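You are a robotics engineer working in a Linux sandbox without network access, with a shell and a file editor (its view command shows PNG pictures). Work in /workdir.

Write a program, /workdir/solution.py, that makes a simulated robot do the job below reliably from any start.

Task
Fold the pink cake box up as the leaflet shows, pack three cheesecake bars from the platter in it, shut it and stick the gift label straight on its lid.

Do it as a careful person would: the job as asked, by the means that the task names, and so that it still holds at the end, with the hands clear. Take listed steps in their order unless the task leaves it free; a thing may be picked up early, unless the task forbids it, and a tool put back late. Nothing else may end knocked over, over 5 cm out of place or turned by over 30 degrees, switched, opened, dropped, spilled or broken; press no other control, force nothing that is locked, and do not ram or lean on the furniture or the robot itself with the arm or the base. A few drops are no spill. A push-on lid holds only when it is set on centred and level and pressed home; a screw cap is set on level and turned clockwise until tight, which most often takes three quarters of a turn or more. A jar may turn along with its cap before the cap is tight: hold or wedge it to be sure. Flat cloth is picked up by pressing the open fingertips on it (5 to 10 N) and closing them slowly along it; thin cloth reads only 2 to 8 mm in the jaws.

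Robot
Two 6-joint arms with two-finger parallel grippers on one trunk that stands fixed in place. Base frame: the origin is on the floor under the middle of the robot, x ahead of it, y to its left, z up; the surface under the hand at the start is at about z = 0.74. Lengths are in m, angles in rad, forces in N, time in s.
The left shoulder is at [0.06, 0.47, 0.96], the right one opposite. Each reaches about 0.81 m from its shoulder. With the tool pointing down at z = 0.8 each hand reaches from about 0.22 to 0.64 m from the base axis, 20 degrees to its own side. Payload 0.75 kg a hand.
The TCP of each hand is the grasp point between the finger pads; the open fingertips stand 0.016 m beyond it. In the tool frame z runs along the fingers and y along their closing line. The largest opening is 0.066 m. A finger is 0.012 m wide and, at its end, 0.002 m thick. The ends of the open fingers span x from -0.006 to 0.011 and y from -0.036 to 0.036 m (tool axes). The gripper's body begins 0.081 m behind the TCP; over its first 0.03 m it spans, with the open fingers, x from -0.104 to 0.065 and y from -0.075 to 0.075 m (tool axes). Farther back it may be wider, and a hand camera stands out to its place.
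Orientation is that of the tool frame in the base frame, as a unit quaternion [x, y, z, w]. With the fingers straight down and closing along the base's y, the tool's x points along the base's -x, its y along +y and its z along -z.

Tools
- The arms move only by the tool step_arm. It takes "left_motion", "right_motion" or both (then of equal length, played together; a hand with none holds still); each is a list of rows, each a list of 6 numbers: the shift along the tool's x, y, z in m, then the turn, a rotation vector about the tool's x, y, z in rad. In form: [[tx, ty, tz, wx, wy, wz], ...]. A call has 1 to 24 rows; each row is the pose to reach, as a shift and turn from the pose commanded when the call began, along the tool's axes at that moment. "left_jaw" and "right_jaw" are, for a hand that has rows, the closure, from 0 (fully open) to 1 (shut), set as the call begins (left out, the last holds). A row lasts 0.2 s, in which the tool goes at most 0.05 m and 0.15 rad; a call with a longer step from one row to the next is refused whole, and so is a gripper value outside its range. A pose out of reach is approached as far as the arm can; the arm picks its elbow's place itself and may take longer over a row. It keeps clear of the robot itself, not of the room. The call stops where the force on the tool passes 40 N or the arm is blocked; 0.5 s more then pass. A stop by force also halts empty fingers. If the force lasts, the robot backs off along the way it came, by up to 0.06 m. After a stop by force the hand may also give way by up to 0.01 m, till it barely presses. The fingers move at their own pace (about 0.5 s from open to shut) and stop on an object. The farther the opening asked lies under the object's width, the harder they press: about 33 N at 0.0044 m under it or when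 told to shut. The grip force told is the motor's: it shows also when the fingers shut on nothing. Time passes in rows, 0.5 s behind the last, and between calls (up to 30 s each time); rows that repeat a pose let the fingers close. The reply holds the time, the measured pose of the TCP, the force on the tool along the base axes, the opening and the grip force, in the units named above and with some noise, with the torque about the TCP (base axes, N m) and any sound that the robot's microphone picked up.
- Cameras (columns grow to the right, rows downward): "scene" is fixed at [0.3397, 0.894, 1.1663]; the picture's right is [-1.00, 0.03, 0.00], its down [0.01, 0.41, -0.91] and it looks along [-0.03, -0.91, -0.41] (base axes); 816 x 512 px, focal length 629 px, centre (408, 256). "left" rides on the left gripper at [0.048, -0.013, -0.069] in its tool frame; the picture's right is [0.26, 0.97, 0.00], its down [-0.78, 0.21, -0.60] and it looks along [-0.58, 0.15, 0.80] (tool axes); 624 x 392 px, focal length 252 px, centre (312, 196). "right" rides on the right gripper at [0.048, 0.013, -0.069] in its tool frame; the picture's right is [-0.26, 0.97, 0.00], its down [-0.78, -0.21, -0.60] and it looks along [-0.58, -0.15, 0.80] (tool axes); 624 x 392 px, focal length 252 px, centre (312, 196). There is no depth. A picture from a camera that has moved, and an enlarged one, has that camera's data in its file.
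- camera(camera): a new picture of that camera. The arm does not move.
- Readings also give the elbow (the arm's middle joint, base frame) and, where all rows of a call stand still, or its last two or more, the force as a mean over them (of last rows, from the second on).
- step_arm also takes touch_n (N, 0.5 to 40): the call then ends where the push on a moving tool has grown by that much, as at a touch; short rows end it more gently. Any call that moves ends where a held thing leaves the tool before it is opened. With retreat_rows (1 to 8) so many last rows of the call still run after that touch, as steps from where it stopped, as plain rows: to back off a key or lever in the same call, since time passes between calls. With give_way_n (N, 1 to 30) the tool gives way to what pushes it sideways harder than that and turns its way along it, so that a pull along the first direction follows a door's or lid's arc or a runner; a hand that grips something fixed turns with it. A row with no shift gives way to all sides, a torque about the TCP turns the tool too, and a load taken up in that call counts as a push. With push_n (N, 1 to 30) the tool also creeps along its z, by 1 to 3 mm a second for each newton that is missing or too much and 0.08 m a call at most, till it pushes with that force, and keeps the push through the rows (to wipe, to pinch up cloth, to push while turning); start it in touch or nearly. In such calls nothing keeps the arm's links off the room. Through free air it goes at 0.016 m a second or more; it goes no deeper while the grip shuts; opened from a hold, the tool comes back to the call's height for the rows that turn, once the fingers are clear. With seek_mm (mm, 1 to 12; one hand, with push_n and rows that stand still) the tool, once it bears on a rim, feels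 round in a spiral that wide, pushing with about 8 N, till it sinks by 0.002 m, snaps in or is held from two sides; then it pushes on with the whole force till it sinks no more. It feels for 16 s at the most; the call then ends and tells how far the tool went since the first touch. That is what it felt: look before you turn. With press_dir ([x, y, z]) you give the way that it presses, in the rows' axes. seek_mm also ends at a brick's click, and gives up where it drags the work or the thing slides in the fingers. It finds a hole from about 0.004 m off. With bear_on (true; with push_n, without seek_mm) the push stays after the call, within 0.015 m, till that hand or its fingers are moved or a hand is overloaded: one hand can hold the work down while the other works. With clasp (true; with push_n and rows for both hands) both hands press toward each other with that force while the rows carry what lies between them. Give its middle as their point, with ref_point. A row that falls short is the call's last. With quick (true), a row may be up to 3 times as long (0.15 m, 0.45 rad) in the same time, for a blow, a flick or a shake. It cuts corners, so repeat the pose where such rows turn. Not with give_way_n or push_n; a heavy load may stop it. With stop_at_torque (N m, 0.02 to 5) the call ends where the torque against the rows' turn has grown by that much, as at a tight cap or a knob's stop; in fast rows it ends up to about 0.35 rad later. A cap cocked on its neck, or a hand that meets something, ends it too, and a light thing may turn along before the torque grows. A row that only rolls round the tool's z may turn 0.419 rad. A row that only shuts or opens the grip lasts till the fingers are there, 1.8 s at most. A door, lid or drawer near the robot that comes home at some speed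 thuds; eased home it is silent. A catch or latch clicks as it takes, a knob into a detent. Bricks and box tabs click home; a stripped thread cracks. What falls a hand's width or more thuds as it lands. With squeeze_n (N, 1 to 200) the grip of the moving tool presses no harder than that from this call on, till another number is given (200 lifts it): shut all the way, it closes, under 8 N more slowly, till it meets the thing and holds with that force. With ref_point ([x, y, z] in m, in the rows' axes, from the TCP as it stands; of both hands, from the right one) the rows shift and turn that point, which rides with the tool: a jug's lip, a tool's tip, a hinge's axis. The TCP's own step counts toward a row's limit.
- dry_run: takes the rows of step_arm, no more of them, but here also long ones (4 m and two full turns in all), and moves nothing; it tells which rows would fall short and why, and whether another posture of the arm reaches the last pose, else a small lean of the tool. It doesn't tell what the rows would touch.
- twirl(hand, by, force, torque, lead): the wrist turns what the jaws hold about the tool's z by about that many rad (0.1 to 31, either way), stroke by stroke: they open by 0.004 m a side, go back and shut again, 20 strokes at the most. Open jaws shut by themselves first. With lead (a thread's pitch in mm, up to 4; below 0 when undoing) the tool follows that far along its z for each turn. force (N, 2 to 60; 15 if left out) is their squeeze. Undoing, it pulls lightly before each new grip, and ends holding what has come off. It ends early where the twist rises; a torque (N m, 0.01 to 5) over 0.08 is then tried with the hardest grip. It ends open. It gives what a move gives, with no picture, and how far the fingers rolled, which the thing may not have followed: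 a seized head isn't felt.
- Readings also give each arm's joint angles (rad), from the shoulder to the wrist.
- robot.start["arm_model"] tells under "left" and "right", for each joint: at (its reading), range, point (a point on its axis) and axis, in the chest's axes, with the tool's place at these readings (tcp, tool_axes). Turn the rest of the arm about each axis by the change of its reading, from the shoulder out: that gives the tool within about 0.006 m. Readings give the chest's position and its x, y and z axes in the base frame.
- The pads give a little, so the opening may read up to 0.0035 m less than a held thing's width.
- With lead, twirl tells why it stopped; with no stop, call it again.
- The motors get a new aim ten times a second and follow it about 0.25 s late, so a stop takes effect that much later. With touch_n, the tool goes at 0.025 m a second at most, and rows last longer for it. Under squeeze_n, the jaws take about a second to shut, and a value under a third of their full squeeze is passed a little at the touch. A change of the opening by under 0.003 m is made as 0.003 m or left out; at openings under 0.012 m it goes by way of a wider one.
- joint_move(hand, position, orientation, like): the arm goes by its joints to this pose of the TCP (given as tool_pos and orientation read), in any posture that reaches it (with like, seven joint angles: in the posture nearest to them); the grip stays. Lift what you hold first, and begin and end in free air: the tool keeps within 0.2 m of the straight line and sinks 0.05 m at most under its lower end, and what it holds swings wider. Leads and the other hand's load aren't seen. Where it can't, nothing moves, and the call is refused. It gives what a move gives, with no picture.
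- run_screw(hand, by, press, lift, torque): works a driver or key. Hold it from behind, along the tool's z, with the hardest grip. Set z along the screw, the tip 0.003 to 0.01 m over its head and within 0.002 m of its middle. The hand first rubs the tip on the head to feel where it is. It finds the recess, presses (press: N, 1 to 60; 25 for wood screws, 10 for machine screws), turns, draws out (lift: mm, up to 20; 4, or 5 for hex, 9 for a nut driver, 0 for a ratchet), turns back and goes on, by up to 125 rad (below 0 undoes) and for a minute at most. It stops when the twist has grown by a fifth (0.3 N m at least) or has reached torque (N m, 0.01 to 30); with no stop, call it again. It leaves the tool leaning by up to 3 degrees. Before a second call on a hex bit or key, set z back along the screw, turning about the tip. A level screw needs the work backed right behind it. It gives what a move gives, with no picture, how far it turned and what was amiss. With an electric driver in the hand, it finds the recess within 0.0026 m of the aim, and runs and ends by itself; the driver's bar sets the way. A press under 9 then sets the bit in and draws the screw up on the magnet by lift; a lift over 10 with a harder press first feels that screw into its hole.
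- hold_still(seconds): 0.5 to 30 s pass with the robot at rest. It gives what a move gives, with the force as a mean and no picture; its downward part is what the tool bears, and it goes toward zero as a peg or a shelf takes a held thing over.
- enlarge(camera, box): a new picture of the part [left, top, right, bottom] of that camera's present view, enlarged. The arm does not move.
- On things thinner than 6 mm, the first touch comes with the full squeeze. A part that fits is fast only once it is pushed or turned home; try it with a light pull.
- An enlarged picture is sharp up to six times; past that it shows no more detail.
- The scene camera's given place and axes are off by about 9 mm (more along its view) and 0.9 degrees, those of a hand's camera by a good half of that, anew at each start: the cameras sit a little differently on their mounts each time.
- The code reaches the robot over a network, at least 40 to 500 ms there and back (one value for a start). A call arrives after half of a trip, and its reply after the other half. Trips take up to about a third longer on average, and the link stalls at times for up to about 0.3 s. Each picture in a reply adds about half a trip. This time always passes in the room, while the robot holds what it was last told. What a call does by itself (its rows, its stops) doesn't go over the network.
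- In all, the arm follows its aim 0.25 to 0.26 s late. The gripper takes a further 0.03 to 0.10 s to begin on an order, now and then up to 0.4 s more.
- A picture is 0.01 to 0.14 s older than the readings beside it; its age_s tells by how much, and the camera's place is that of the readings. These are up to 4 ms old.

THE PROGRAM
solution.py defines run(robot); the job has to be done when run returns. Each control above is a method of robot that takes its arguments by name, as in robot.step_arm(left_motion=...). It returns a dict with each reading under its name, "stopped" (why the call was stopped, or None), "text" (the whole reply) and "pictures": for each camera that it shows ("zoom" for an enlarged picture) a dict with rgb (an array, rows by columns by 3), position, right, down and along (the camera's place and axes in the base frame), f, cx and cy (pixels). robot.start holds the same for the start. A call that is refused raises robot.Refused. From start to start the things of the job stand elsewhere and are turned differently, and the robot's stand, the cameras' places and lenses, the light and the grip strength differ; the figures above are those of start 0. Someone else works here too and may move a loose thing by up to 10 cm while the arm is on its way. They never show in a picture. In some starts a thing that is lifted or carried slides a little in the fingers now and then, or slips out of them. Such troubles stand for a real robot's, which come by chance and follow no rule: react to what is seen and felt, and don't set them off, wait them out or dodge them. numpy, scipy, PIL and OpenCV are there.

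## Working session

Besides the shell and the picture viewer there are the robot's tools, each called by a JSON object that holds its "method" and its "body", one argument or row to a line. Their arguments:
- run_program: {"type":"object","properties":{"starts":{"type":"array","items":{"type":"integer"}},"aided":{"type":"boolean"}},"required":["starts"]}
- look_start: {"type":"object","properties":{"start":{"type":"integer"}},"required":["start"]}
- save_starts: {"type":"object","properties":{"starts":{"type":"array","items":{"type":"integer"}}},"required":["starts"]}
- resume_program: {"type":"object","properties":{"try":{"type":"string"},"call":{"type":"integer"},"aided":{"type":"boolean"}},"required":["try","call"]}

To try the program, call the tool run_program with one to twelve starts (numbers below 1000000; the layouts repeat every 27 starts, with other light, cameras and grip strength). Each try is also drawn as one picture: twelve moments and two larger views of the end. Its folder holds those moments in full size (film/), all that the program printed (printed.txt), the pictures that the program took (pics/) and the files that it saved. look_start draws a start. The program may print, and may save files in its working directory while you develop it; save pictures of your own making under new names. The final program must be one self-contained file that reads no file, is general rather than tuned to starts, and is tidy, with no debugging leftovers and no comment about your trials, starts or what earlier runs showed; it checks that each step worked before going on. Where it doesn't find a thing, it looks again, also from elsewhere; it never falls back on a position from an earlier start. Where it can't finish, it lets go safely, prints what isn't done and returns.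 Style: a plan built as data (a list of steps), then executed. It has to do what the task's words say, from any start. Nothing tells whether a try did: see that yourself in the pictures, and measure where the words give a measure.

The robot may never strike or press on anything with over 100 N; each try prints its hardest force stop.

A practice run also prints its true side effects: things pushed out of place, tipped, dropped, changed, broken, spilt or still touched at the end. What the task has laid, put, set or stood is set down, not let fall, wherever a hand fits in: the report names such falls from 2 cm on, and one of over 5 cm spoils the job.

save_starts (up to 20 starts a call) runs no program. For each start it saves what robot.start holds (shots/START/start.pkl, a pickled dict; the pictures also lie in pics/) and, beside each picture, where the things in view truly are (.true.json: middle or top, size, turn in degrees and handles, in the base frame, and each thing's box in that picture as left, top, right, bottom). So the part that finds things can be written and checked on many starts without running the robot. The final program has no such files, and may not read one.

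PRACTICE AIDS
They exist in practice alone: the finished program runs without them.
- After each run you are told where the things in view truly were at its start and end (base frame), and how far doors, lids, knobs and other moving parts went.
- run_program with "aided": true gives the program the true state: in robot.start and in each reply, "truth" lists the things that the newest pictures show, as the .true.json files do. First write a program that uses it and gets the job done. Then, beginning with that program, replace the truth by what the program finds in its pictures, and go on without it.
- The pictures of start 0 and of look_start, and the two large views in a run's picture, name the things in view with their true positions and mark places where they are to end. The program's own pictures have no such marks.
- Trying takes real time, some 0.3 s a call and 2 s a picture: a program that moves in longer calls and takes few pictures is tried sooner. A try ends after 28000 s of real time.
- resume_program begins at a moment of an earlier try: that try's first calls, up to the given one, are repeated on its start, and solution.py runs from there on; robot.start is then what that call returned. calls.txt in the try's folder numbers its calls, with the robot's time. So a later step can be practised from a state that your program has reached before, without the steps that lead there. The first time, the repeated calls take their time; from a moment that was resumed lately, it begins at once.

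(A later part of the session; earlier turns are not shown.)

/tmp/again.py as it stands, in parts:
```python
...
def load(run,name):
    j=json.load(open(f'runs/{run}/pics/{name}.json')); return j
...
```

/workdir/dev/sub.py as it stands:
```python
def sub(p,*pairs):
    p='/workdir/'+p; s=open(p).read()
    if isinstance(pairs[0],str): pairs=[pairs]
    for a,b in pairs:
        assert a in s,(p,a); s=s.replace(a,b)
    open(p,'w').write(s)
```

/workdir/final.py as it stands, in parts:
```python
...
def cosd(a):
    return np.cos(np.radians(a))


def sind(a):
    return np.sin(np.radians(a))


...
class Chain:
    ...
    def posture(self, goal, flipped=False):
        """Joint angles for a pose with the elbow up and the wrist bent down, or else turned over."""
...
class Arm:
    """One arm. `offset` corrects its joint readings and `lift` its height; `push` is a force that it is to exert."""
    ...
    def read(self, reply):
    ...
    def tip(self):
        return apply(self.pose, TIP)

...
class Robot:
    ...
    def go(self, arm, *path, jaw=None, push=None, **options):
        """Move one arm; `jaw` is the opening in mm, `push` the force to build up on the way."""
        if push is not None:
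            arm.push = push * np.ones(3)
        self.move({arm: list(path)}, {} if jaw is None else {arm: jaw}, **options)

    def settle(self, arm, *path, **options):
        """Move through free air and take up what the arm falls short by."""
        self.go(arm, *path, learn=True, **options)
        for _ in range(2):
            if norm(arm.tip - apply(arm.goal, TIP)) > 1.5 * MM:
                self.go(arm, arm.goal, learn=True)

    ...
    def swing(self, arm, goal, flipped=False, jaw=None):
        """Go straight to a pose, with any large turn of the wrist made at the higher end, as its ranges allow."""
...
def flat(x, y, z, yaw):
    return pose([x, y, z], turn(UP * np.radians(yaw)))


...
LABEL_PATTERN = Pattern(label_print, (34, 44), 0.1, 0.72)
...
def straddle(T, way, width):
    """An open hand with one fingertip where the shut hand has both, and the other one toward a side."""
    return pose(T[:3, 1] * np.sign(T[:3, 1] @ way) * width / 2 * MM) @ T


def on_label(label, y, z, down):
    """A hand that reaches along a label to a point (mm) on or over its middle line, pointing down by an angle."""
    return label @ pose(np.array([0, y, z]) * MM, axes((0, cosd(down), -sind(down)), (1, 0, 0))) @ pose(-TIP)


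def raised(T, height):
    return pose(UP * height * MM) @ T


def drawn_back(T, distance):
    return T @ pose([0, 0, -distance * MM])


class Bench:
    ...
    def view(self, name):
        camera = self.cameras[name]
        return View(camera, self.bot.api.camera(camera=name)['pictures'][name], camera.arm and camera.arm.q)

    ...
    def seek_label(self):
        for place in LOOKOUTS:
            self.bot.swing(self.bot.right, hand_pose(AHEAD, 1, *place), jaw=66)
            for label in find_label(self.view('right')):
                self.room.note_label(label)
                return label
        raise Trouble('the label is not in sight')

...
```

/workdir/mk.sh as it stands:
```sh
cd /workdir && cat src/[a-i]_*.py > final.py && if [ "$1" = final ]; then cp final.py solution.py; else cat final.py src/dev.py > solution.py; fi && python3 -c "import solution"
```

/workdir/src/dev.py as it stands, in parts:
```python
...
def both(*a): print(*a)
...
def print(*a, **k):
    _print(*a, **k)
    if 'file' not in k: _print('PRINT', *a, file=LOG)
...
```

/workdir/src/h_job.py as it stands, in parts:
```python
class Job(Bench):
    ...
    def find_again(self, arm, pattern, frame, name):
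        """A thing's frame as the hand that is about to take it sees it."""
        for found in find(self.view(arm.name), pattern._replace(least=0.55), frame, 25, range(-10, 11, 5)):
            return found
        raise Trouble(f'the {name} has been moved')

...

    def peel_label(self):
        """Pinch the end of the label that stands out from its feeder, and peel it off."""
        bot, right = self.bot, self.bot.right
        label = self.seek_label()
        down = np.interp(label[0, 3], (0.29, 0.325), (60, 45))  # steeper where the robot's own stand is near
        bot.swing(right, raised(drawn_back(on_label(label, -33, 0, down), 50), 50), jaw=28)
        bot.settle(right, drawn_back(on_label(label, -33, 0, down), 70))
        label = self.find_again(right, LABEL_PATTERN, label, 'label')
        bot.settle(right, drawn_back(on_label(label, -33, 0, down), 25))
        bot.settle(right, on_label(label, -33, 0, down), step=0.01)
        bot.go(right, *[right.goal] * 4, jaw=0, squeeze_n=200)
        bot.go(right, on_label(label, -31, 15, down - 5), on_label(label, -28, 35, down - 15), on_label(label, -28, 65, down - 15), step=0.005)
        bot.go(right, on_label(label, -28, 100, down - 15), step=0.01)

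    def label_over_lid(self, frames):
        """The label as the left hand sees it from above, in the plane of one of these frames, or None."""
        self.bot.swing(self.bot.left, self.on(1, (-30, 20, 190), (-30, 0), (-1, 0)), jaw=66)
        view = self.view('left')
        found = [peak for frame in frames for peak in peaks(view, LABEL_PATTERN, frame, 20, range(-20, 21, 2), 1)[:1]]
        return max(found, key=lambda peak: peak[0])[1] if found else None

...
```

{"method": "run_program", "body": {
  "starts": [10],
  "aided": false
}}

```text
start 10: the program ran to its end; ended at 29 s after 109 calls; force stops 0; side effects: none; picture: runs/086_start10/film.png
truly, at the start (base frame, m): pink cake box middle [0.451, -0.049, 0.741], turned 138.0 degrees; cheesecake bar middle [0.457, 0.436, 0.758], turned 138.0 degrees; pink cake box inside top [0.448, -0.052, 0.743], turned 138.0 degrees; cheesecake bar middle [0.347, 0.326, 0.758], turned 137.0 degrees; cheesecake bar middle [0.402, 0.381, 0.758], turned 133.0 degrees; gift label middle [0.288, -0.389, 0.815], turned -75.0 degrees; pink cake box right back ear middle [0.307, -0.037, 0.741], turned to 0.0 degrees (shut 90.0, open 0.0); pink cake box back wall middle [0.392, -0.115, 0.741], turned to -0.0 degrees (shut 90.0, open 0.0); pink cake box right lid wing middle [0.255, -0.109, 0.741], turned to 0.0 degrees (shut 90.0, open 0.0); pink cake box right outer wall middle [0.358, 0.035, 0.741], turned to -0.0 degrees (shut 90.0, open 0.0); pink cake box lid middle [0.334, -0.179, 0.741], turned to -0.0 degrees (shut 90.0, open 0.0); pink cake box right wall top middle [0.332, 0.058, 0.741], turned to 0.0 degrees (shut 90.0, open 0.0); pink cake box right inner wall middle [0.306, 0.081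, 0.741], turned to 0.0 degrees (shut 90.0, open 0.0); pink cake box left back ear middle [0.478, -0.19, 0.741], turned to 0.0 degrees (shut 90.0, open 0.0); pink cake box right front ear middle [0.423, 0.092, 0.741], turned to -0.0 degrees (shut 90.0, open 0.0); pink cake box tuck flap middle [0.279, -0.24, 0.741], turned to -0.0 degrees (shut 90.0, open 0.0)
truly, at the end (base frame, m): pink cake box middle [0.451, -0.049, 0.741], turned 138.0 degrees; cheesecake bar middle [0.457, 0.436, 0.758], turned 138.0 degrees; pink cake box inside top [0.448, -0.052, 0.743], turned 138.0 degrees; cheesecake bar middle [0.347, 0.326, 0.758], turned 137.0 degrees; cheesecake bar middle [0.402, 0.381, 0.758], turned 133.0 degrees; gift label middle [0.288, -0.389, 0.815], turned -75.0 degrees; label feeder middle [0.325, -0.379, 0.777], turned -75.0 degrees; pink cake box tuck flap middle [0.279, -0.24, 0.741], turned to -0.0 degrees (shut 90.0, open 0.0); pink cake box left lid wing middle [0.412, -0.249, 0.741], turned to 0.0 degrees (shut 90.0, open 0.0); pink cake box lid middle [0.334, -0.179, 0.741], turned to -0.0 degrees (shut 90.0, open 0.0); pink cake box left back ear middle [0.478, -0.19, 0.741], turned to 0.0 degrees (shut 90.0, open 0.0); pink cake box right lid wing middle [0.255, -0.109, 0.741], turned to 0.0 degrees (shut 90.0, open 0.0); pink cake box back wall middle [0.392, -0.115, 0.741], turned to -0.0 degrees (shut 90.0, open 0.0); pink cake box right front ear middle [0.423, 0.092, 0.741], turned to -0.0 degrees (shut 90.0, open 0.0); pink cake box right inner wall middle [0.306, 0.081, 0.741], turned to 0.0 degrees (shut 90.0, open 0.0); pink cake box right wall top middle [0.332, 0.058, 0.741], turned to 0.0 degrees (shut 90.0, open 0.0)
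truly, parts that move: pink cake box right back ear turns from 90 (shut) to 0 (open) degrees: 0 at the start, 0 to 0 on the way, 0 at the end; pink cake box back wall turns from 90 (shut) to 0 (open) degrees: -0 at the start, -0 to -0 on the way, -0 at the end; pink cake box right lid wing turns from 90 (shut) to 0 (open) degrees: 0 at the start, 0 to 0 on the way, 0 at the end; pink cake box right outer wall turns from 90 (shut) to 0 (open) degrees: -0 at the start, -0 to -0 on the way, -0 at the end; pink cake box lid turns from 90 (shut) to 0 (open) degrees: -0 at the start, -0 to -0 on the way, -0 at the end; pink cake box right wall top turns from 90 (shut) to 0 (open) degrees: 0 at the start, 0 to 0 on the way, 0 at the end; pink cake box right inner wall turns from 90 (shut) to 0 (open) degrees: 0 at the start, 0 to 0 on the way, 0 at the end; pink cake box left back ear turns from 90 (shut) to 0 (open) degrees: 0 at the start, 0 to 0 on the way, 0 at the end
END step 0 t=9 real 57 |
```

```bash
cd /workdir; grep DRY runs/086_start10/log.txt | cut -c1-330
```

```text
DRY 0.288 -0.389 -75 45 -40: None..None | -30: None..None | -20: None..None | 0: None..None | 20: None..None | 30: None..None | 40: None..None [ 0.136 -0.119  0.119]
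DRY 0.288 -0.389 -75 55 -40: None..None | -30: None..None | -20: None..None | 0: None..None | 20: None..None | 30: None..None | 40: None..None [ 0.136 -0.096  0.138]
DRY 0.288 -0.389 -75 65 -40: 0..0 | -30: 0..-35 | -20: 0..-25 | 0: 0..-15 | 20: 0..-15 | 30: None..None | 40: None..None [ 0.136 -0.071  0.152]
DRY 0.28 -0.41 -90 45 -40: None..None | -30: None..None | -20: None..None | 0: None..None | 20: None..None | 30: None..None | 40: None..None [ 0.136 -0.119  0.119]
DRY 0.28 -0.41 -90 55 -40: None..None | -30: None..None | -20: None..None | 0: None..None | 20: None..None | 30: None..None | 40: None..None [ 0.136 -0.096  0.138]
DRY 0.28 -0.41 -90 65 -40: 0..-10 | -30: 0..-35 | -20: 0..-30 | 0: 0..-5 | 20: 0..-5 | 30: None..None | 40: None..None [ 0.136 -0.071  0.152]
DRY 0.28 -0.33 -65 45 -40: None..None | -30: None..None | -20: None..None | 0: None..None | 20: None..None | 30: None..None | 40: None..None [ 0.136 -0.119  0.119]
DRY 0.28 -0.33 -65 55 -40: None..None | -30: None..None | -20: None..None | 0: 0..-20 | 20: None..None | 30: None..None | 40: None..None [ 0.136 -0.096  0.138]
DRY 0.28 -0.33 -65 65 -40: None..None | -30: 0..-20 | -20: 0..-30 | 0: 0..-35 | 20: 0..-35 | 30: None..None | 40: None..None [ 0.136 -0.071  0.152]
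DRY 0.28 -0.27 -90 45 -40: None..None | -30: None..None | -20: None..None | 0: None..None | 20: None..None | 30: None..None | 40: None..None [ 0.136 -0.119  0.119]
DRY 0.28 -0.27 -90 55 -40: None..None | -30: None..None | -20: 0..0 | 0: 0..-25 | 20: 0..-25 | 30: None..None | 40: None..None [ 0.136 -0.096  0.138]
DRY 0.28 -0.27 -90 65 -40: 0..-10 | -30: 0..-35 | -20: 0..-40 | 0: 0..-40 | 20: -25..-40 | 30: None..None | 40: None..None [ 0.136 -0.071  0.152]
DRY 0.28 -0.3 -122 45 -40: 0..-40 | -30: 0..-25 | -20: 0..-10 | 0: None..None | 20: None..None | 30: None..None | 40: None..None [ 0.136 -0.119  0.119]
DRY 0.28 -0.3 -122 55 -40: 0..-50 | -30: 0..-50 | -20: 0..-45 | 0: 0..-30 | 20: 0..-15 | 30: None..None | 40: None..None [ 0.136 -0.096  0.138]
DRY 0.28 -0.3 -122 65 -40: 0..-70 | -30: 0..-70 | -20: 0..-65 | 0: 0..-55 | 20: 0..-35 | 30: 0..-20 | 40: -10..-15 [ 0.136 -0.071  0.152]
```

```bash
cd /workdir; python3 - <<'E'
import sys; sys.path.insert(0,'dev')
from sub import sub
s=open('src/h_job.py').read()
a=s.index('    def peel_label(self):'); b=s.index('    def label_over_lid')
new='''    def peel_label(self):
        """Turn up the end of the label that stands out from its feeder with one finger, pinch it and peel it off."""
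        bot, right = self.bot, self.bot.right
        label = self.seek_label()
        down = np.interp(label[0, 3], (0.3, 0.4), (78, 45))  # steeper where the robot's own stand is near
        width = max(28, 12.5 / cosd(down))
        under = lambda y, z: straddle(on_label(label, y, z, down), label[:3, 1], width)
        bot.swing(right, raised(drawn_back(under(-45, -9), 50), 50), jaw=width)
        bot.settle(right, drawn_back(under(-45, -9), 70))
        label = self.find_again(right, LABEL_PATTERN, label, 'label')
        bot.settle(right, drawn_back(under(-50, -9), 25))
        bot.settle(right, under(-50, -9), step=0.01)
        bot.go(right, under(-39, -9), under(-36, 2), step=0.004)
        bot.go(right, on_label(label, -15 - 16 * cosd(down), 16 * sind(down), down), jaw=28)
        bot.go(right, *[right.goal] * 4, jaw=0, squeeze_n=200)
        bot.go(right, *[on_label(label, y, z, down - 15) for y, z in ((-22, 35), (-15, 65), (-15, 100))], step=0.005)

'''
open('src/h_job.py','w').write(s[:a]+new+s[b:])
E
cat > devcfg.py <<'E'
STOP = 1; LIMIT = 4200; PEEK = ['peel_label']; HOOK = ''
AFTER = '''
bot = job.bot; right = bot.right
_interp = np.interp
X = THINGS['gift label']['centre'][0]
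forced = {0.418: 45, 0.482: 62, 0.408: 70, 0.612: 78}.get(X)
if forced: np.interp = lambda *a, f=forced: f
try: job.peel_label()
except Trouble as e: both('TROUBLE', e)
np.interp = _interp
goal = flat(0.41, 0, 0.806, -90)
bot.go(right, on_label(goal, -25, 100, 25), step=0.02)
bot.settle(right, on_label(goal, -22, 60, 25))
job.view('right'); job.view('scene')
l = THINGS['gift label']; both('HANG', forced, right.tip.round(4), l['centre'], l['yaw'], l['tilt'])
'''
E
cat >> src/dev.py <<'E'
_state = state
def state(d=0):
    l = THINGS.get('gift label')
    return _state(d) + (f" || label {l['centre']} {l['yaw']} {l['tilt']}" if d and l else '')
E
sh mk.sh; rm -f log.txt; for l in "0.288 -0.389 -75" "0.28 -0.41 -90" "0.28 -0.33 -65" "0.28 -0.27 -90" "0.28 -0.3 -122" "0.34 -0.39 -75" "0.37 -0.41 -67" "0.4 -0.41 -67" "0.62 -0.26 -124" "0.62 -0.26 -65" "0.62 -0.42 -124"; do echo $l; python3 chk.py label $l | grep -v 'hover\|hold:' | cut -c1-200; done
```

```text
0.288 -0.389 -75
24 stick the label on 81 s 41 calls
0.28 -0.41 -90
24 stick the label on 82 s 41 calls
     STRETCH right peel_label: bot.go(right, *[on_label(label, y, z, down - 15) for y, z in [ 0.57 -0.52  2.86 -0.58  0.47 -0.53]
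0.28 -0.33 -65
24 stick the label on 81 s 41 calls
0.28 -0.27 -90
24 stick the label on 82 s 41 calls
0.28 -0.3 -122
24 stick the label on 83 s 41 calls
0.34 -0.39 -75
24 stick the label on 83 s 41 calls
     SINGULAR right peel_label: bot.settle(right, under(-50, -9), step=0.01) [ 0.32 -0.16  2.77 -0.25  0.1  -1.27]
     SINGULAR right peel_label: bot.go(right, under(-39, -9), under(-36, 2), step=0.004) [ 0.31 -0.13  2.73 -0.23  0.1  -1.3 ]
     SINGULAR right peel_label: bot.go(right, on_label(label, -15 - 16 * cosd(down), 16 * si [ 0.31 -0.2   2.7  -0.11  0.2  -1.42]
     SINGULAR right peel_label: bot.go(right, *[right.goal] * 4, jaw=0, squeeze_n=200) [ 0.31 -0.2   2.7  -0.11  0.2  -1.42]
     SINGULAR right peel_label: bot.go(right, *[on_label(label, y, z, down - 15) for y, z in [ 0.32 -0.24  2.76 -0.28  0.1  -1.25]
     STRETCH right peel_label: bot.go(right, *[on_label(label, y, z, down - 15) for y, z in [ 0.33 -0.32  2.87 -2.76  0.12  1.24]
     SINGULAR right stick_label: bot.go(right, on_label(goal, -25, 100, 25), step=0.02) [ 0.53 -0.51  2.71 -0.72  0.3  -0.66]
0.37 -0.41 -67
24 stick the label on 83 s 41 calls
     UNREACH right peel_label: bot.settle(right, drawn_back(under(-50, -9), 25)) [ 0.312 -0.435  0.853] 0.002 [-0.07 -0.37  2.83  1.13  0.29 -3.05]
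     STRETCH right peel_label: bot.go(right, *[on_label(label, y, z, down - 15) for y, z in [-0.07 -0.13  2.87  2.41  0.55  1.91]
     SINGULAR right stick_label: bot.go(right, on_label(goal, -25, 100, 25), step=0.02) [ 0.18 -0.44  2.77  2.04  0.17  2.54]
     UNREACH right stick_label: bot.go(right, on_label(goal, -25, 100, 25), step=0.02) [ 0.36  -0.359  0.914] 0.051 [ 0.4  -0.39  2.77  3.05  0.15  1.3 ]
0.4 -0.41 -67
24 stick the label on 91 s 41 calls
     UNREACH right peel_label: bot.swing(right, raised(drawn_back(under(-45, -9), 50), 50), [ 0.36  -0.439  0.948] 0.003 [-0.16 -0.56  2.71  1.21  0.42  3.05]
     STRETCH right peel_label: bot.settle(right, drawn_back(under(-45, -9), 70)) [-0.24 -0.36  2.88  1.69  0.44  2.53]
     STRETCH right peel_label: bot.settle(right, drawn_back(under(-50, -9), 25)) [-0.18 -0.22  2.87  2.02  0.44  2.22]
     UNREACH right stick_label: bot.go(right, on_label(goal, -25, 100, 25), step=0.02) [ 0.386 -0.359  0.914] 0.013 [ 0.33 -0.24  2.78  3.05  0.45  1.58]
0.62 -0.26 -124
24 stick the label on 84 s 41 calls
0.62 -0.26 -65
24 stick the label on 90 s 47 calls
     SINGULAR right peel_label: bot.settle(right, drawn_back(under(-45, -9), 70)) [ 0.32  0.28  2.    0.8   0.11 -2.45]
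     UNREACH right peel_label: bot.settle(right, drawn_back(under(-50, -9), 25)) [ 0.555 -0.29   0.849] 0.03 [ 0.32  0.38  1.99  1.7   0.08 -3.05]
     SINGULAR right peel_label: bot.settle(right, under(-50, -9), step=0.01) [ 0.33  0.53  1.87 -1.08 -0.08 -0.57]
     SINGULAR right peel_label: bot.go(right, under(-39, -9), under(-36, 2), step=0.004) [ 0.33  0.55  1.82 -1.37 -0.07 -0.27]
     SINGULAR right peel_label: bot.go(right, on_label(label, -15 - 16 * cosd(down), 16 * si [ 0.34  0.54  1.81 -1.81 -0.07  0.17]
     SINGULAR right peel_label: bot.go(right, *[right.goal] * 4, jaw=0, squeeze_n=200) [ 0.34  0.54  1.81 -1.81 -0.07  0.17]
     SINGULAR right peel_label: bot.go(right, *[on_label(label, y, z, down - 15) for y, z in [ 0.33  0.52  1.86 -0.62 -0.13 -1.02]
0.62 -0.42 -124
24 stick the label on 85 s 41 calls
```

```bash
cd /workdir; python3 - <<'E'
import sys; sys.path.insert(0,'dev')
from sub import sub
sub('src/h_job.py',"on_label(label, y, z, down - 15) for y, z in ((-22, 35), (-15, 65), (-15, 100))","on_label(label, y, z, down) for y, z in ((-16, 40), (-5, 70), (0, 110))")
sub('src/h_job.py',"bot.go(right, on_label(goal, -25, 100, 25), step=0.02)","bot.swing(right, on_label(goal, -25, 120, 25))")
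sub('devcfg.py',"bot.go(right, on_label(goal, -25, 100, 25), step=0.02)","bot.swing(right, on_label(goal, -25, 120, 25))")
sub('devcfg.py',"{0.418: 45, 0.482: 62, 0.408: 70, 0.612: 78}","{0.418: 77, 0.482: 62, 0.408: 70, 0.612: 77}")
E
sh mk.sh; rm -f log.txt
cat > /tmp/lab.py <<'E'
import sys; sys.path.insert(0,'/workdir')
import pickle
from final import *
st=pickle.load(open('/workdir/shots/5/start.pkl','rb'))
a=Arm('right',st)
for d in (60,70,77):
    print('down',d)
    for X in (0.28,0.32,0.36,0.4,0.45,0.52,0.58,0.63):
        row=[]
        for Y in (-0.25,-0.33,-0.42):
            for yaw in (-60,-90,-128):
                L=flat(X,Y,0.815,yaw); w=max(28,12.5/cosd(d)); u=lambda y,z: straddle(on_label(L,y,z,d),L[:3,1],w)
                r=[a.chain.posture(T) for T in (u(-50,-9),on_label(L,0,110,d),raised(drawn_back(u(-45,-9),50),50))]
                row.append('%s%.2f/%.2f/%.1f'%('!' if max(m for q,m in r)>0.002 else ' ',min(q[4] for q,m in r),max(q[2] for q,m in r),max(abs(q[5]) for q,m in r)))
        print(X,*row)
E
python3 /tmp/lab.py
```

```text
down 60
0.28  0.24/2.73/0.9  0.61/2.53/0.5  0.97/2.17/0.8  0.07/2.93/1.4  0.51/2.78/0.6  0.84/2.45/0.8  0.36/3.00/2.8  0.31/3.01/0.9  0.71/2.72/0.8
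0.32  0.16/2.65/1.1  0.55/2.47/0.4  0.95/2.11/0.7  -0.05/2.82/1.6  0.43/2.71/0.5  0.82/2.38/0.7  0.32/2.87/2.7  0.22/2.90/1.0  0.67/2.63/0.7
0.36  0.10/2.55/1.3  0.50/2.40/0.3  0.94/2.04/0.6  0.07/2.70/2.7  0.37/2.61/0.6  0.79/2.29/0.6  0.31/2.74/2.8  0.17/2.78/1.1  0.64/2.53/0.6
0.4  0.08/2.44/1.4  0.47/2.30/0.5  0.93/1.94/0.5 !0.10/2.57/3.1  0.33/2.50/0.7  0.78/2.19/0.5  0.30/2.61/2.9  0.14/2.65/1.2  0.62/2.41/0.4
0.45  0.12/2.28/1.6  0.44/2.17/0.6  0.93/1.80/0.4  0.15/2.40/2.8  0.30/2.35/0.8  0.78/2.05/0.4  0.32/2.43/3.1  0.12/2.47/1.2  0.62/2.24/0.3
0.52  0.23/2.04/1.9  0.45/1.95/0.8  0.97/1.56/0.2  0.25/2.14/2.5  0.31/2.11/1.0  0.81/1.80/0.2  0.36/2.17/2.9  0.17/2.22/1.3  0.65/1.99/0.3
0.58  0.34/1.80/1.9  0.50/1.72/0.9  1.03/1.30/0.2  0.35/1.89/2.4  0.37/1.88/1.1  0.87/1.55/0.3  0.44/1.92/2.7  0.26/1.98/1.4  0.71/1.74/0.4
0.63  0.45/1.58/1.9  0.57/1.50/1.0  1.12/1.01/0.3  0.45/1.67/2.3  0.45/1.67/1.2  0.94/1.30/0.4  0.52/1.69/2.6  0.36/1.76/1.4  0.78/1.50/0.5
down 70
0.28  0.31/2.60/1.1  0.56/2.46/0.4  0.85/2.21/0.5  0.24/2.79/1.5  0.45/2.70/0.6  0.73/2.46/0.5  0.34/2.88/2.6  0.32/2.88/1.1  0.61/2.70/0.3
0.32  0.30/2.51/1.3  0.53/2.39/0.5  0.85/2.13/0.4  0.24/2.68/1.6  0.41/2.60/0.7  0.72/2.38/0.4  0.32/2.75/2.6  0.27/2.76/1.2  0.58/2.59/0.3
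0.36  0.31/2.40/1.4  0.52/2.30/0.6  0.85/2.04/0.3  0.26/2.55/1.8  0.39/2.50/0.9  0.72/2.27/0.3  0.33/2.62/2.6  0.27/2.64/1.3  0.57/2.47/0.3
0.4  0.34/2.29/1.5  0.52/2.19/0.7  0.86/1.93/0.2  0.30/2.42/1.9  0.40/2.38/0.9  0.73/2.16/0.2  0.36/2.48/2.5  0.29/2.50/1.3  0.59/2.34/0.4
0.45  0.40/2.12/1.6  0.55/2.04/0.8  0.90/1.78/0.1  0.37/2.25/2.0  0.43/2.21/1.0  0.76/2.00/0.2  0.41/2.30/2.5  0.34/2.33/1.4  0.62/2.17/0.4
0.52  0.51/1.86/1.7  0.62/1.80/1.0  0.97/1.51/0.2  0.48/1.98/2.0  0.51/1.96/1.1  0.83/1.73/0.3  0.51/2.02/2.4  0.44/2.06/1.4  0.70/1.89/0.5
0.58  0.63/1.60/1.8  0.71/1.54/1.0  1.07/1.22/0.3  0.60/1.72/2.0  0.61/1.71/1.2  0.92/1.46/0.4  0.62/1.76/2.3  0.54/1.80/1.4  0.79/1.62/0.6
0.63  0.75/1.35/1.8  0.82/1.29/1.1  1.21/0.88/0.5  0.72/1.47/2.0  0.71/1.46/1.3  1.03/1.18/0.5  0.73/1.51/2.3  0.65/1.56/1.4  0.90/1.36/0.7
down 77
0.28  0.45/2.48/1.2  0.58/2.39/0.5  0.79/2.22/0.3  0.40/2.67/1.5  0.49/2.61/0.8  0.68/2.46/0.2  0.43/2.77/2.2  0.42/2.77/1.2  0.58/2.66/0.4
0.32  0.47/2.38/1.3  0.59/2.30/0.7  0.80/2.13/0.2  0.41/2.55/1.6  0.49/2.50/0.9  0.69/2.36/0.1  0.43/2.64/2.2  0.41/2.64/1.3  0.57/2.54/0.4
0.36  0.50/2.27/1.4  0.60/2.20/0.8  0.82/2.03/0.1  0.45/2.43/1.7  0.50/2.39/1.0  0.70/2.24/0.2  0.46/2.51/2.2  0.43/2.51/1.3  0.59/2.41/0.5
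0.4  0.54/2.15/1.5  0.63/2.08/0.8  0.85/1.91/0.1  0.49/2.29/1.8  0.53/2.26/1.0  0.73/2.12/0.3  0.50/2.36/2.2  0.47/2.37/1.4  0.62/2.27/0.5
0.45  0.61/1.98/1.6  0.68/1.92/0.9  0.90/1.74/0.2  0.56/2.11/1.8  0.59/2.08/1.1  0.78/1.94/0.4  0.56/2.18/2.2  0.53/2.19/1.4  0.68/2.08/0.6
0.52  0.73/1.70/1.7  0.78/1.65/1.0  1.01/1.45/0.3  0.68/1.83/1.9  0.69/1.81/1.2  0.88/1.65/0.5  0.67/1.89/2.2  0.64/1.91/1.4  0.78/1.79/0.6
0.58  0.86/1.41/1.7  0.90/1.36/1.1  1.14/1.13/0.4  0.80/1.55/1.9  0.81/1.53/1.3  1.00/1.36/0.5  0.79/1.61/2.1  0.76/1.63/1.4  0.90/1.51/0.7
0.63  1.00/1.11/1.8  1.04/1.06/1.2 !1.32/0.73/0.5  0.94/1.27/1.9  0.94/1.26/1.3  1.14/1.04/0.6  0.92/1.33/2.1  0.88/1.36/1.5  1.03/1.21/0.7
```

{"method": "run_program", "body": {
  "starts": [10,6,4,11,7],
  "aided": true
}}

```text
start 10: the program ran to its end; ended at 74 s after 60 calls; force stops 0; side effects: cb label is still touched; picture: runs/087_start10/film.png
truly, at the start (base frame, m): pink cake box middle [0.451, -0.049, 0.741], turned 138.0 degrees; cheesecake bar middle [0.457, 0.436, 0.758], turned 138.0 degrees; pink cake box inside top [0.448, -0.052, 0.743], turned 138.0 degrees; cheesecake bar middle [0.347, 0.326, 0.758], turned 137.0 degrees; cheesecake bar middle [0.402, 0.381, 0.758], turned 133.0 degrees; gift label middle [0.288, -0.389, 0.815], turned -75.0 degrees; pink cake box right back ear middle [0.307, -0.037, 0.741], turned to 0.0 degrees (shut 90.0, open 0.0); pink cake box back wall middle [0.392, -0.115, 0.741], turned to -0.0 degrees (shut 90.0, open 0.0); pink cake box right lid wing middle [0.255, -0.109, 0.741], turned to 0.0 degrees (shut 90.0, open 0.0); pink cake box right outer wall middle [0.358, 0.035, 0.741], turned to -0.0 degrees (shut 90.0,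 open 0.0); pink cake box lid middle [0.334, -0.179, 0.741], turned to -0.0 degrees (shut 90.0, open 0.0); pink cake box right wall top middle [0.332, 0.058, 0.741], turned to 0.0 degrees (shut 90.0, open 0.0); pink cake box right inner wall middle [0.306, 0.081, 0.741], turned to 0.0 degrees (shut 90.0, open 0.0); pink cake box left back ear middle [0.478, -0.19, 0.741], turned to 0.0 degrees (shut 90.0, open 0.0); pink cake box right front ear middle [0.423, 0.092, 0.741], turned to -0.0 degrees (shut 90.0, open 0.0); pink cake box tuck flap middle [0.279, -0.24, 0.741], turned to -0.0 degrees (shut 90.0, open 0.0)
truly, at the end (base frame, m): pink cake box middle [0.451, -0.049, 0.741], turned 138.0 degrees; cheesecake bar middle [0.457, 0.436, 0.758], turned 138.0 degrees; pink cake box inside top [0.448, -0.052, 0.743], turned 138.0 degrees; cheesecake bar middle [0.402, 0.381, 0.758], turned 133.0 degrees; gift label middle [0.411, -0.001, 0.846], turned -90.0 degrees; pink cake box right outer wall middle [0.358, 0.035, 0.741], turned to -0.0 degrees (shut 90.0, open 0.0); pink cake box right wall top middle [0.332, 0.058, 0.741], turned to 0.0 degrees (shut 90.0, open 0.0); pink cake box right back ear middle [0.307, -0.037, 0.741], turned to 0.0 degrees (shut 90.0, open 0.0); pink cake box right inner wall middle [0.306, 0.081, 0.741], turned to 0.0 degrees (shut 90.0, open 0.0); pink cake box right front ear middle [0.423, 0.092, 0.741], turned to -0.0 degrees (shut 90.0, open 0.0); pink cake box back wall middle [0.392, -0.115, 0.741], turned to -0.0 degrees (shut 90.0, open 0.0); pink cake box front wall middle [0.509, 0.016, 0.741], turned to 0.0 degrees (shut 90.0, open 0.0); pink cake box right lid wing middle [0.255, -0.109, 0.741], turned to 0.0 degrees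 (shut 90.0, open 0.0); pink cake box lid middle [0.334, -0.179, 0.741], turned to -0.0 degrees (shut 90.0, open 0.0); pink cake box left outer wall middle [0.543, -0.133, 0.741], turned to -0.0 degrees (shut 90.0, open 0.0); pink cake box left back ear middle [0.478, -0.19, 0.741], turned to 0.0 degrees (shut 90.0, open 0.0)
truly, parts that move: pink cake box right back ear turns from 90 (shut) to 0 (open) degrees: 0 at the start, 0 to 0 on the way, 0 at the end; pink cake box back wall turns from 90 (shut) to 0 (open) degrees: -0 at the start, -0 to -0 on the way, -0 at the end; pink cake box right lid wing turns from 90 (shut) to 0 (open) degrees: 0 at the start, 0 to 0 on the way, 0 at the end; pink cake box right outer wall turns from 90 (shut) to 0 (open) degrees: -0 at the start, -0 to -0 on the way, -0 at the end; pink cake box lid turns from 90 (shut) to 0 (open) degrees: -0 at the start, -0 to -0 on the way, -0 at the end; pink cake box right wall top turns from 90 (shut) to 0 (open) degrees: 0 at the start, 0 to 0 on the way, 0 at the end; pink cake box right inner wall turns from 90 (shut) to 0 (open) degrees: 0 at the start, 0 to 0 on the way, 0 at the end; pink cake box left back ear turns from 90 (shut) to 0 (open) degrees: 0 at the start, 0 to 0 on the way, 0 at the end
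HANG None [ 0.3884 -0.0005  0.8647] [0.411, -0.001, 0.846] -90.0 33
END step 1 t=73 real 110 |  | 0.451 -0.049 138 tilt 0

start 6: the program ran to its end; ended at 78 s after 68 calls; force stops 0; side effects: cb label is still touched; picture: runs/087_start6/film.png
truly, at the start (base frame, m): pink cake box middle [0.353, 0.017, 0.741], turned -44.0 degrees; cheesecake bar middle [0.64, 0.398, 0.758], turned -65.0 degrees; pink cake box inside top [0.356, 0.02, 0.743], turned -44.0 degrees; cheesecake bar middle [0.568, 0.367, 0.758], turned -69.0 degrees; cheesecake bar middle [0.496, 0.337, 0.758], turned -64.0 degrees; gift label middle [0.418, -0.374, 0.815], turned -85.0 degrees; pink cake box left lid wing middle [0.399, 0.215, 0.741], turned to 0.0 degrees (shut 90.0, open 0.0); pink cake box front wall middle [0.292, -0.046, 0.741], turned to 0.0 degrees (shut 90.0, open 0.0); pink cake box left back ear middle [0.331, 0.159, 0.741], turned to 0.0 degrees (shut 90.0, open 0.0); pink cake box left front ear middle [0.21, 0.034, 0.741], turned to -0.0 degrees (shut 90.0, open 0.0); pink cake box right front ear middle [0.376, -0.126, 0.741], turned to -0.0 degrees (shut 90.0, open 0.0); pink cake box left outer wall middle [0.263, 0.104, 0.741], turned to -0.0 degrees (shut 90.0, open 0.0); pink cake box lid middle [0.474, 0.142, 0.741], turned to -0.0 degrees (shut 90.0, open 0.0); pink cake box right outer wall middle [0.443, -0.07, 0.741], turned to -0.0 degrees (shut 90.0, open 0.0); pink cake box left wall top middle [0.238, 0.128, 0.741], turned to 0.0 degrees (shut 90.0, open 0.0); pink cake box left inner wall middle [0.214, 0.152, 0.741], turned to 0.0 degrees (shut 90.0, open 0.0)
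truly, at the end (base frame, m): pink cake box middle [0.353, 0.017, 0.741], turned -44.0 degrees; cheesecake bar middle [0.64, 0.398, 0.758], turned -65.0 degrees; pink cake box inside top [0.356, 0.02, 0.743], turned -44.0 degrees; cheesecake bar middle [0.568, 0.367, 0.758], turned -69.0 degrees; cheesecake bar middle [0.496, 0.337, 0.758], turned -64.0 degrees; gift label middle [0.403, -0.006, 0.848], turned -90.0 degrees; pink cake box back wall middle [0.414, 0.08, 0.741], turned to -0.0 degrees (shut 90.0, open 0.0); pink cake box front wall middle [0.292, -0.046, 0.741], turned to 0.0 degrees (shut 90.0, open 0.0); pink cake box right outer wall middle [0.443, -0.07, 0.741], turned to -0.0 degrees (shut 90.0, open 0.0); pink cake box right back ear middle [0.496, -0.001, 0.741], turned to 0.0 degrees (shut 90.0, open 0.0); pink cake box right front ear middle [0.376, -0.126, 0.741], turned to -0.0 degrees (shut 90.0, open 0.0); pink cake box right wall top middle [0.468, -0.094, 0.741], turned to 0.0 degrees (shut 90.0, open 0.0); pink cake box left outer wall middle [0.263, 0.104, 0.741], turned to -0.0 degrees (shut 90.0, open 0.0); pink cake box left back ear middle [0.331, 0.159, 0.741], turned to 0.0 degrees (shut 90.0, open 0.0); pink cake box left front ear middle [0.21, 0.034, 0.741], turned to -0.0 degrees (shut 90.0, open 0.0); pink cake box right inner wall middle [0.493, -0.118, 0.741], turned to 0.0 degrees (shut 90.0, open 0.0)
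truly, parts that move: pink cake box left lid wing turns from 90 (shut) to 0 (open) degrees: 0 at the start, 0 to 0 on the way, 0 at the end; pink cake box front wall turns from 90 (shut) to 0 (open) degrees: 0 at the start, 0 to 0 on the way, 0 at the end; pink cake box left back ear turns from 90 (shut) to 0 (open) degrees: 0 at the start, 0 to 0 on the way, 0 at the end; pink cake box left front ear turns from 90 (shut) to 0 (open) degrees: -0 at the start, -0 to -0 on the way, -0 at the end; pink cake box right front ear turns from 90 (shut) to 0 (open) degrees: -0 at the start, -0 to -0 on the way, -0 at the end; pink cake box left outer wall turns from 90 (shut) to 0 (open) degrees: -0 at the start, -0 to -0 on the way, -0 at the end; pink cake box lid turns from 90 (shut) to 0 (open) degrees: -0 at the start, -0 to -0 on the way, -0 at the end; pink cake box right outer wall turns from 90 (shut) to 0 (open) degrees: -0 at the start, -0 to -0 on the way, -0 at the end
HANG 77 [ 0.3872 -0.0003  0.8616] [0.403, -0.006, 0.848] -90.0 33
END step 1 t=78 real 119 |  | 0.353 0.017 -44 tilt 0

start 4: the program ran to its end; ended at 80 s after 73 calls; force stops 0; side effects: cb label is still touched; picture: runs/087_start4/film.png
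truly, at the start (base frame, m): pink cake box middle [0.392, 0.091, 0.741], turned 64.0 degrees; cheesecake bar middle [0.376, 0.536, 0.758], turned 158.0 degrees; pink cake box inside top [0.389, 0.093, 0.743], turned 64.0 degrees; cheesecake bar middle [0.343, 0.466, 0.758], turned 153.0 degrees; cheesecake bar middle [0.309, 0.395, 0.758], turned 157.0 degrees; gift label middle [0.482, -0.27, 0.815], turned -87.0 degrees; pink cake box left back ear middle [0.264, 0.025, 0.741], turned to 0.0 degrees (shut 90.0, open 0.0); pink cake box left outer wall middle [0.338, -0.022, 0.741], turned to -0.0 degrees (shut 90.0, open 0.0); pink cake box back wall middle [0.313, 0.129, 0.741], turned to -0.0 degrees (shut 90.0, open 0.0); pink cake box left wall top middle [0.323, -0.053, 0.741], turned to 0.0 degrees (shut 90.0, open 0.0); pink cake box left lid wing middle [0.189, 0.072, 0.741], turned to 0.0 degrees (shut 90.0, open 0.0); pink cake box left inner wall middle [0.308, -0.084, 0.741], turned to 0.0 degrees (shut 90.0, open 0.0); pink cake box lid middle [0.235, 0.167, 0.741], turned to -0.0 degrees (shut 90.0, open 0.0); pink cake box left front ear middle [0.421, -0.05, 0.741], turned to -0.0 degrees (shut 90.0, open 0.0); pink cake box front wall middle [0.471, 0.053, 0.741], turned to 0.0 degrees (shut 90.0, open 0.0); pink cake box tuck flap middle [0.161, 0.202, 0.741], turned to -0.0 degrees (shut 90.0, open 0.0)
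truly, at the end (base frame, m): pink cake box middle [0.392, 0.091, 0.741], turned 64.0 degrees; cheesecake bar middle [0.376, 0.536, 0.758], turned 158.0 degrees; pink cake box inside top [0.389, 0.093, 0.743], turned 64.0 degrees; cheesecake bar middle [0.343, 0.466, 0.758], turned 153.0 degrees; cheesecake bar middle [0.309, 0.395, 0.758], turned 157.0 degrees; gift label middle [0.415, -0.003, 0.847], turned -90.0 degrees; pink cake box left outer wall middle [0.338, -0.022, 0.741], turned to -0.0 degrees (shut 90.0, open 0.0); pink cake box left front ear middle [0.421, -0.05, 0.741], turned to -0.0 degrees (shut 90.0, open 0.0); pink cake box left wall top middle [0.323, -0.053, 0.741], turned to 0.0 degrees (shut 90.0, open 0.0); pink cake box front wall middle [0.471, 0.053, 0.741], turned to 0.0 degrees (shut 90.0, open 0.0); pink cake box left inner wall middle [0.308, -0.084, 0.741], turned to 0.0 degrees (shut 90.0, open 0.0); pink cake box left back ear middle [0.264, 0.025, 0.741], turned to 0.0 degrees (shut 90.0, open 0.0); pink cake box back wall middle [0.313, 0.129, 0.741], turned to -0.0 degrees (shut 90.0, open 0.0); pink cake box left lid wing middle [0.189, 0.072, 0.741], turned to 0.0 degrees (shut 90.0, open 0.0); pink cake box right lid wing middle [0.281, 0.262, 0.741], turned to 0.0 degrees (shut 90.0, open 0.0); pink cake box right front ear middle [0.52, 0.157, 0.741], turned to -0.0 degrees (shut 90.0, open 0.0)
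truly, parts that move: pink cake box left back ear turns from 90 (shut) to 0 (open) degrees: 0 at the start, 0 to 0 on the way, 0 at the end; pink cake box left outer wall turns from 90 (shut) to 0 (open) degrees: -0 at the start, -0 to -0 on the way, -0 at the end; pink cake box back wall turns from 90 (shut) to 0 (open) degrees: -0 at the start, -0 to -0 on the way, -0 at the end; pink cake box left wall top turns from 90 (shut) to 0 (open) degrees: 0 at the start, 0 to 0 on the way, 0 at the end; pink cake box left lid wing turns from 90 (shut) to 0 (open) degrees: 0 at the start, 0 to 0 on the way, 0 at the end; pink cake box left inner wall turns from 90 (shut) to 0 (open) degrees: 0 at the start, 0 to 0 on the way, 0 at the end; pink cake box lid turns from 90 (shut) to 0 (open) degrees: -0 at the start, -0 to -0 on the way, -0 at the end; pink cake box left front ear turns from 90 (shut) to 0 (open) degrees: -0 at the start, -0 to -0 on the way, -0 at the end
drawing back: the right arm cannot reach [0.283 0.043 0.982]
HANG 62 [ 0.3886 -0.0022  0.8625] [0.415, -0.003, 0.847] -90.0 33
END step 1 t=80 real 120 |  | 0.392 0.091 64 tilt 0

start 11: the program ran to its end; ended at 78 s after 75 calls; force stops 0; side effects: cb label is still touched; picture: runs/087_start11/film.png
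truly, at the start (base frame, m): pink cake box middle [0.348, -0.013, 0.741], turned -92.0 degrees; cheesecake bar middle [0.357, 0.469, 0.758], turned 18.0 degrees; pink cake box inside top [0.352, -0.013, 0.743], turned -92.0 degrees; cheesecake bar middle [0.401, 0.319, 0.758], turned 19.0 degrees; cheesecake bar middle [0.379, 0.394, 0.758], turned 14.0 degrees; gift label middle [0.408, -0.407, 0.815], turned -116.0 degrees; pink cake box right outer wall middle [0.344, -0.138, 0.741], turned to -0.0 degrees (shut 90.0, open 0.0); pink cake box right wall top middle [0.343, -0.173, 0.741], turned to 0.0 degrees (shut 90.0, open 0.0); pink cake box right back ear middle [0.431, -0.131, 0.741], turned to 0.0 degrees (shut 90.0, open 0.0); pink cake box right front ear middle [0.258, -0.125, 0.741], turned to -0.0 degrees (shut 90.0, open 0.0); pink cake box back wall middle [0.436, -0.016, 0.741], turned to -0.0 degrees (shut 90.0, open 0.0); pink cake box front wall middle [0.26, -0.01, 0.741], turned to 0.0 degrees (shut 90.0, open 0.0); pink cake box right inner wall middle [0.342, -0.207, 0.741], turned to 0.0 degrees (shut 90.0, open 0.0); pink cake box right lid wing middle [0.519, -0.124, 0.741], turned to 0.0 degrees (shut 90.0, open 0.0); pink cake box lid middle [0.522, -0.019, 0.741], turned to -0.0 degrees (shut 90.0, open 0.0); pink cake box left outer wall middle [0.352, 0.112, 0.741], turned to -0.0 degrees (shut 90.0, open 0.0)
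truly, at the end (base frame, m): pink cake box middle [0.348, -0.013, 0.741], turned -92.0 degrees; cheesecake bar middle [0.357, 0.469, 0.758], turned 18.0 degrees; pink cake box inside top [0.352, -0.013, 0.743], turned -92.0 degrees; cheesecake bar middle [0.401, 0.319, 0.758], turned 19.0 degrees; cheesecake bar middle [0.379, 0.394, 0.758], turned 14.0 degrees; gift label middle [0.423, -0.001, 0.848], turned -91.0 degrees; pink cake box back wall middle [0.436, -0.016, 0.741], turned to -0.0 degrees (shut 90.0, open 0.0); pink cake box left outer wall middle [0.352, 0.112, 0.741], turned to -0.0 degrees (shut 90.0, open 0.0); pink cake box left back ear middle [0.438, 0.099, 0.741], turned to 0.0 degrees (shut 90.0, open 0.0); pink cake box front wall middle [0.26, -0.01, 0.741], turned to 0.0 degrees (shut 90.0, open 0.0); pink cake box left wall top middle [0.353, 0.147, 0.741], turned to 0.0 degrees (shut 90.0, open 0.0); pink cake box lid middle [0.522, -0.019, 0.741], turned to -0.0 degrees (shut 90.0, open 0.0); pink cake box right back ear middle [0.431, -0.131, 0.741], turned to 0.0 degrees (shut 90.0, open 0.0); pink cake box right outer wall middle [0.344, -0.138, 0.741], turned to -0.0 degrees (shut 90.0, open 0.0); pink cake box left front ear middle [0.265, 0.105, 0.741], turned to -0.0 degrees (shut 90.0, open 0.0); pink cake box left lid wing middle [0.526, 0.087, 0.741], turned to 0.0 degrees (shut 90.0, open 0.0)
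truly, parts that move: pink cake box right outer wall turns from 90 (shut) to 0 (open) degrees: -0 at the start, -0 to -0 on the way, -0 at the end; pink cake box right wall top turns from 90 (shut) to 0 (open) degrees: 0 at the start, 0 to 0 on the way, 0 at the end; pink cake box right back ear turns from 90 (shut) to 0 (open) degrees: 0 at the start, 0 to 0 on the way, 0 at the end; pink cake box right front ear turns from 90 (shut) to 0 (open) degrees: -0 at the start, -0 to -0 on the way, -0 at the end; pink cake box back wall turns from 90 (shut) to 0 (open) degrees: -0 at the start, -0 to -0 on the way, -0 at the end; pink cake box front wall turns from 90 (shut) to 0 (open) degrees: 0 at the start, 0 to 0 on the way, 0 at the end; pink cake box right inner wall turns from 90 (shut) to 0 (open) degrees: 0 at the start, 0 to 0 on the way, 0 at the end; pink cake box right lid wing turns from 90 (shut) to 0 (open) degrees: 0 at the start, 0 to 0 on the way, 0 at the end
HANG 70 [ 0.3883 -0.      0.8662] [0.423, -0.001, 0.848] -91.0 33
END step 1 t=78 real 121 |  | 0.348 -0.013 -92 tilt 0

start 7: the program ran to its end; ended at 104 s after 75 calls; force stops 0; side effects: none; picture: runs/087_start7/film.png
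truly, at the start (base frame, m): pink cake box middle [0.34, 0.064, 0.741], turned -84.0 degrees; cheesecake bar middle [0.48, 0.327, 0.758], turned 114.0 degrees; pink cake box inside top [0.344, 0.065, 0.743], turned -84.0 degrees; cheesecake bar middle [0.624, 0.387, 0.758], turned 115.0 degrees; cheesecake bar middle [0.552, 0.357, 0.758], turned 110.0 degrees; gift label middle [0.612, -0.272, 0.815], turned -119.0 degrees; pink cake box left inner wall middle [0.319, 0.257, 0.741], turned to 0.0 degrees (shut 90.0, open 0.0); pink cake box right front ear middle [0.266, -0.059, 0.741], turned to -0.0 degrees (shut 90.0, open 0.0); pink cake box left wall top middle [0.323, 0.223, 0.741], turned to 0.0 degrees (shut 90.0, open 0.0); pink cake box right outer wall middle [0.353, -0.06, 0.741], turned to -0.0 degrees (shut 90.0, open 0.0); pink cake box right wall top middle [0.356, -0.095, 0.741], turned to 0.0 degrees (shut 90.0, open 0.0); pink cake box left back ear middle [0.414, 0.188, 0.741], turned to 0.0 degrees (shut 90.0, open 0.0); pink cake box left outer wall middle [0.326, 0.189, 0.741], turned to -0.0 degrees (shut 90.0, open 0.0); pink cake box right inner wall middle [0.36, -0.129, 0.741], turned to 0.0 degrees (shut 90.0, open 0.0); pink cake box front wall middle [0.252, 0.055, 0.741], turned to -0.0 degrees (shut 90.0, open 0.0); platter middle [0.552, 0.357, 0.743], turned 112.0 degrees
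truly, at the end (base frame, m): pink cake box middle [0.34, 0.064, 0.741], turned -84.0 degrees; cheesecake bar middle [0.48, 0.327, 0.758], turned 114.0 degrees; pink cake box inside top [0.344, 0.065, 0.743], turned -84.0 degrees; cheesecake bar middle [0.624, 0.387, 0.758], turned 115.0 degrees; cheesecake bar middle [0.552, 0.357, 0.758], turned 110.0 degrees; gift label middle [0.612, -0.272, 0.815], turned -119.0 degrees; pink cake box right outer wall middle [0.353, -0.06, 0.741], turned to -0.0 degrees (shut 90.0, open 0.0); pink cake box right back ear middle [0.438, -0.041, 0.741], turned to 0.0 degrees (shut 90.0, open 0.0); pink cake box back wall middle [0.427, 0.074, 0.741], turned to -0.0 degrees (shut 90.0, open 0.0); pink cake box right wall top middle [0.356, -0.095, 0.741], turned to 0.0 degrees (shut 90.0, open 0.0); pink cake box right front ear middle [0.266, -0.059, 0.741], turned to -0.0 degrees (shut 90.0, open 0.0); pink cake box front wall middle [0.252, 0.055, 0.741], turned to -0.0 degrees (shut 90.0, open 0.0); pink cake box right inner wall middle [0.36, -0.129, 0.741], turned to 0.0 degrees (shut 90.0, open 0.0); pink cake box right lid wing middle [0.525, -0.022, 0.741], turned to 0.0 degrees (shut 90.0, open 0.0); pink cake box lid middle [0.513, 0.083, 0.741], turned to -0.0 degrees (shut 90.0, open 0.0); pink cake box left back ear middle [0.414, 0.188, 0.741], turned to 0.0 degrees (shut 90.0, open 0.0)
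truly, parts that move: pink cake box left inner wall turns from 90 (shut) to 0 (open) degrees: 0 at the start, 0 to 0 on the way, 0 at the end; pink cake box right front ear turns from 90 (shut) to 0 (open) degrees: -0 at the start, -0 to -0 on the way, -0 at the end; pink cake box left wall top turns from 90 (shut) to 0 (open) degrees: 0 at the start, 0 to 0 on the way, 0 at the end; pink cake box right outer wall turns from 90 (shut) to 0 (open) degrees: -0 at the start, -0 to -0 on the way, -0 at the end; pink cake box right wall top turns from 90 (shut) to 0 (open) degrees: 0 at the start, 0 to 0 on the way, 0 at the end; pink cake box left back ear turns from 90 (shut) to 0 (open) degrees: 0 at the start, 0 to 0 on the way, 0 at the end; pink cake box left outer wall turns from 90 (shut) to 0 (open) degrees: -0 at the start, -0 to -0 on the way, -0 at the end; pink cake box right inner wall turns from 90 (shut) to 0 (open) degrees: 0 at the start, 0 to 0 on the way, 0 at the end
HANG 77 [0.3875 0.0001 0.866 ] [0.612, -0.272, 0.815] -119.0 0
END step 1 t=102 real 129 |  | 0.340 0.064 -84 tilt 0
```

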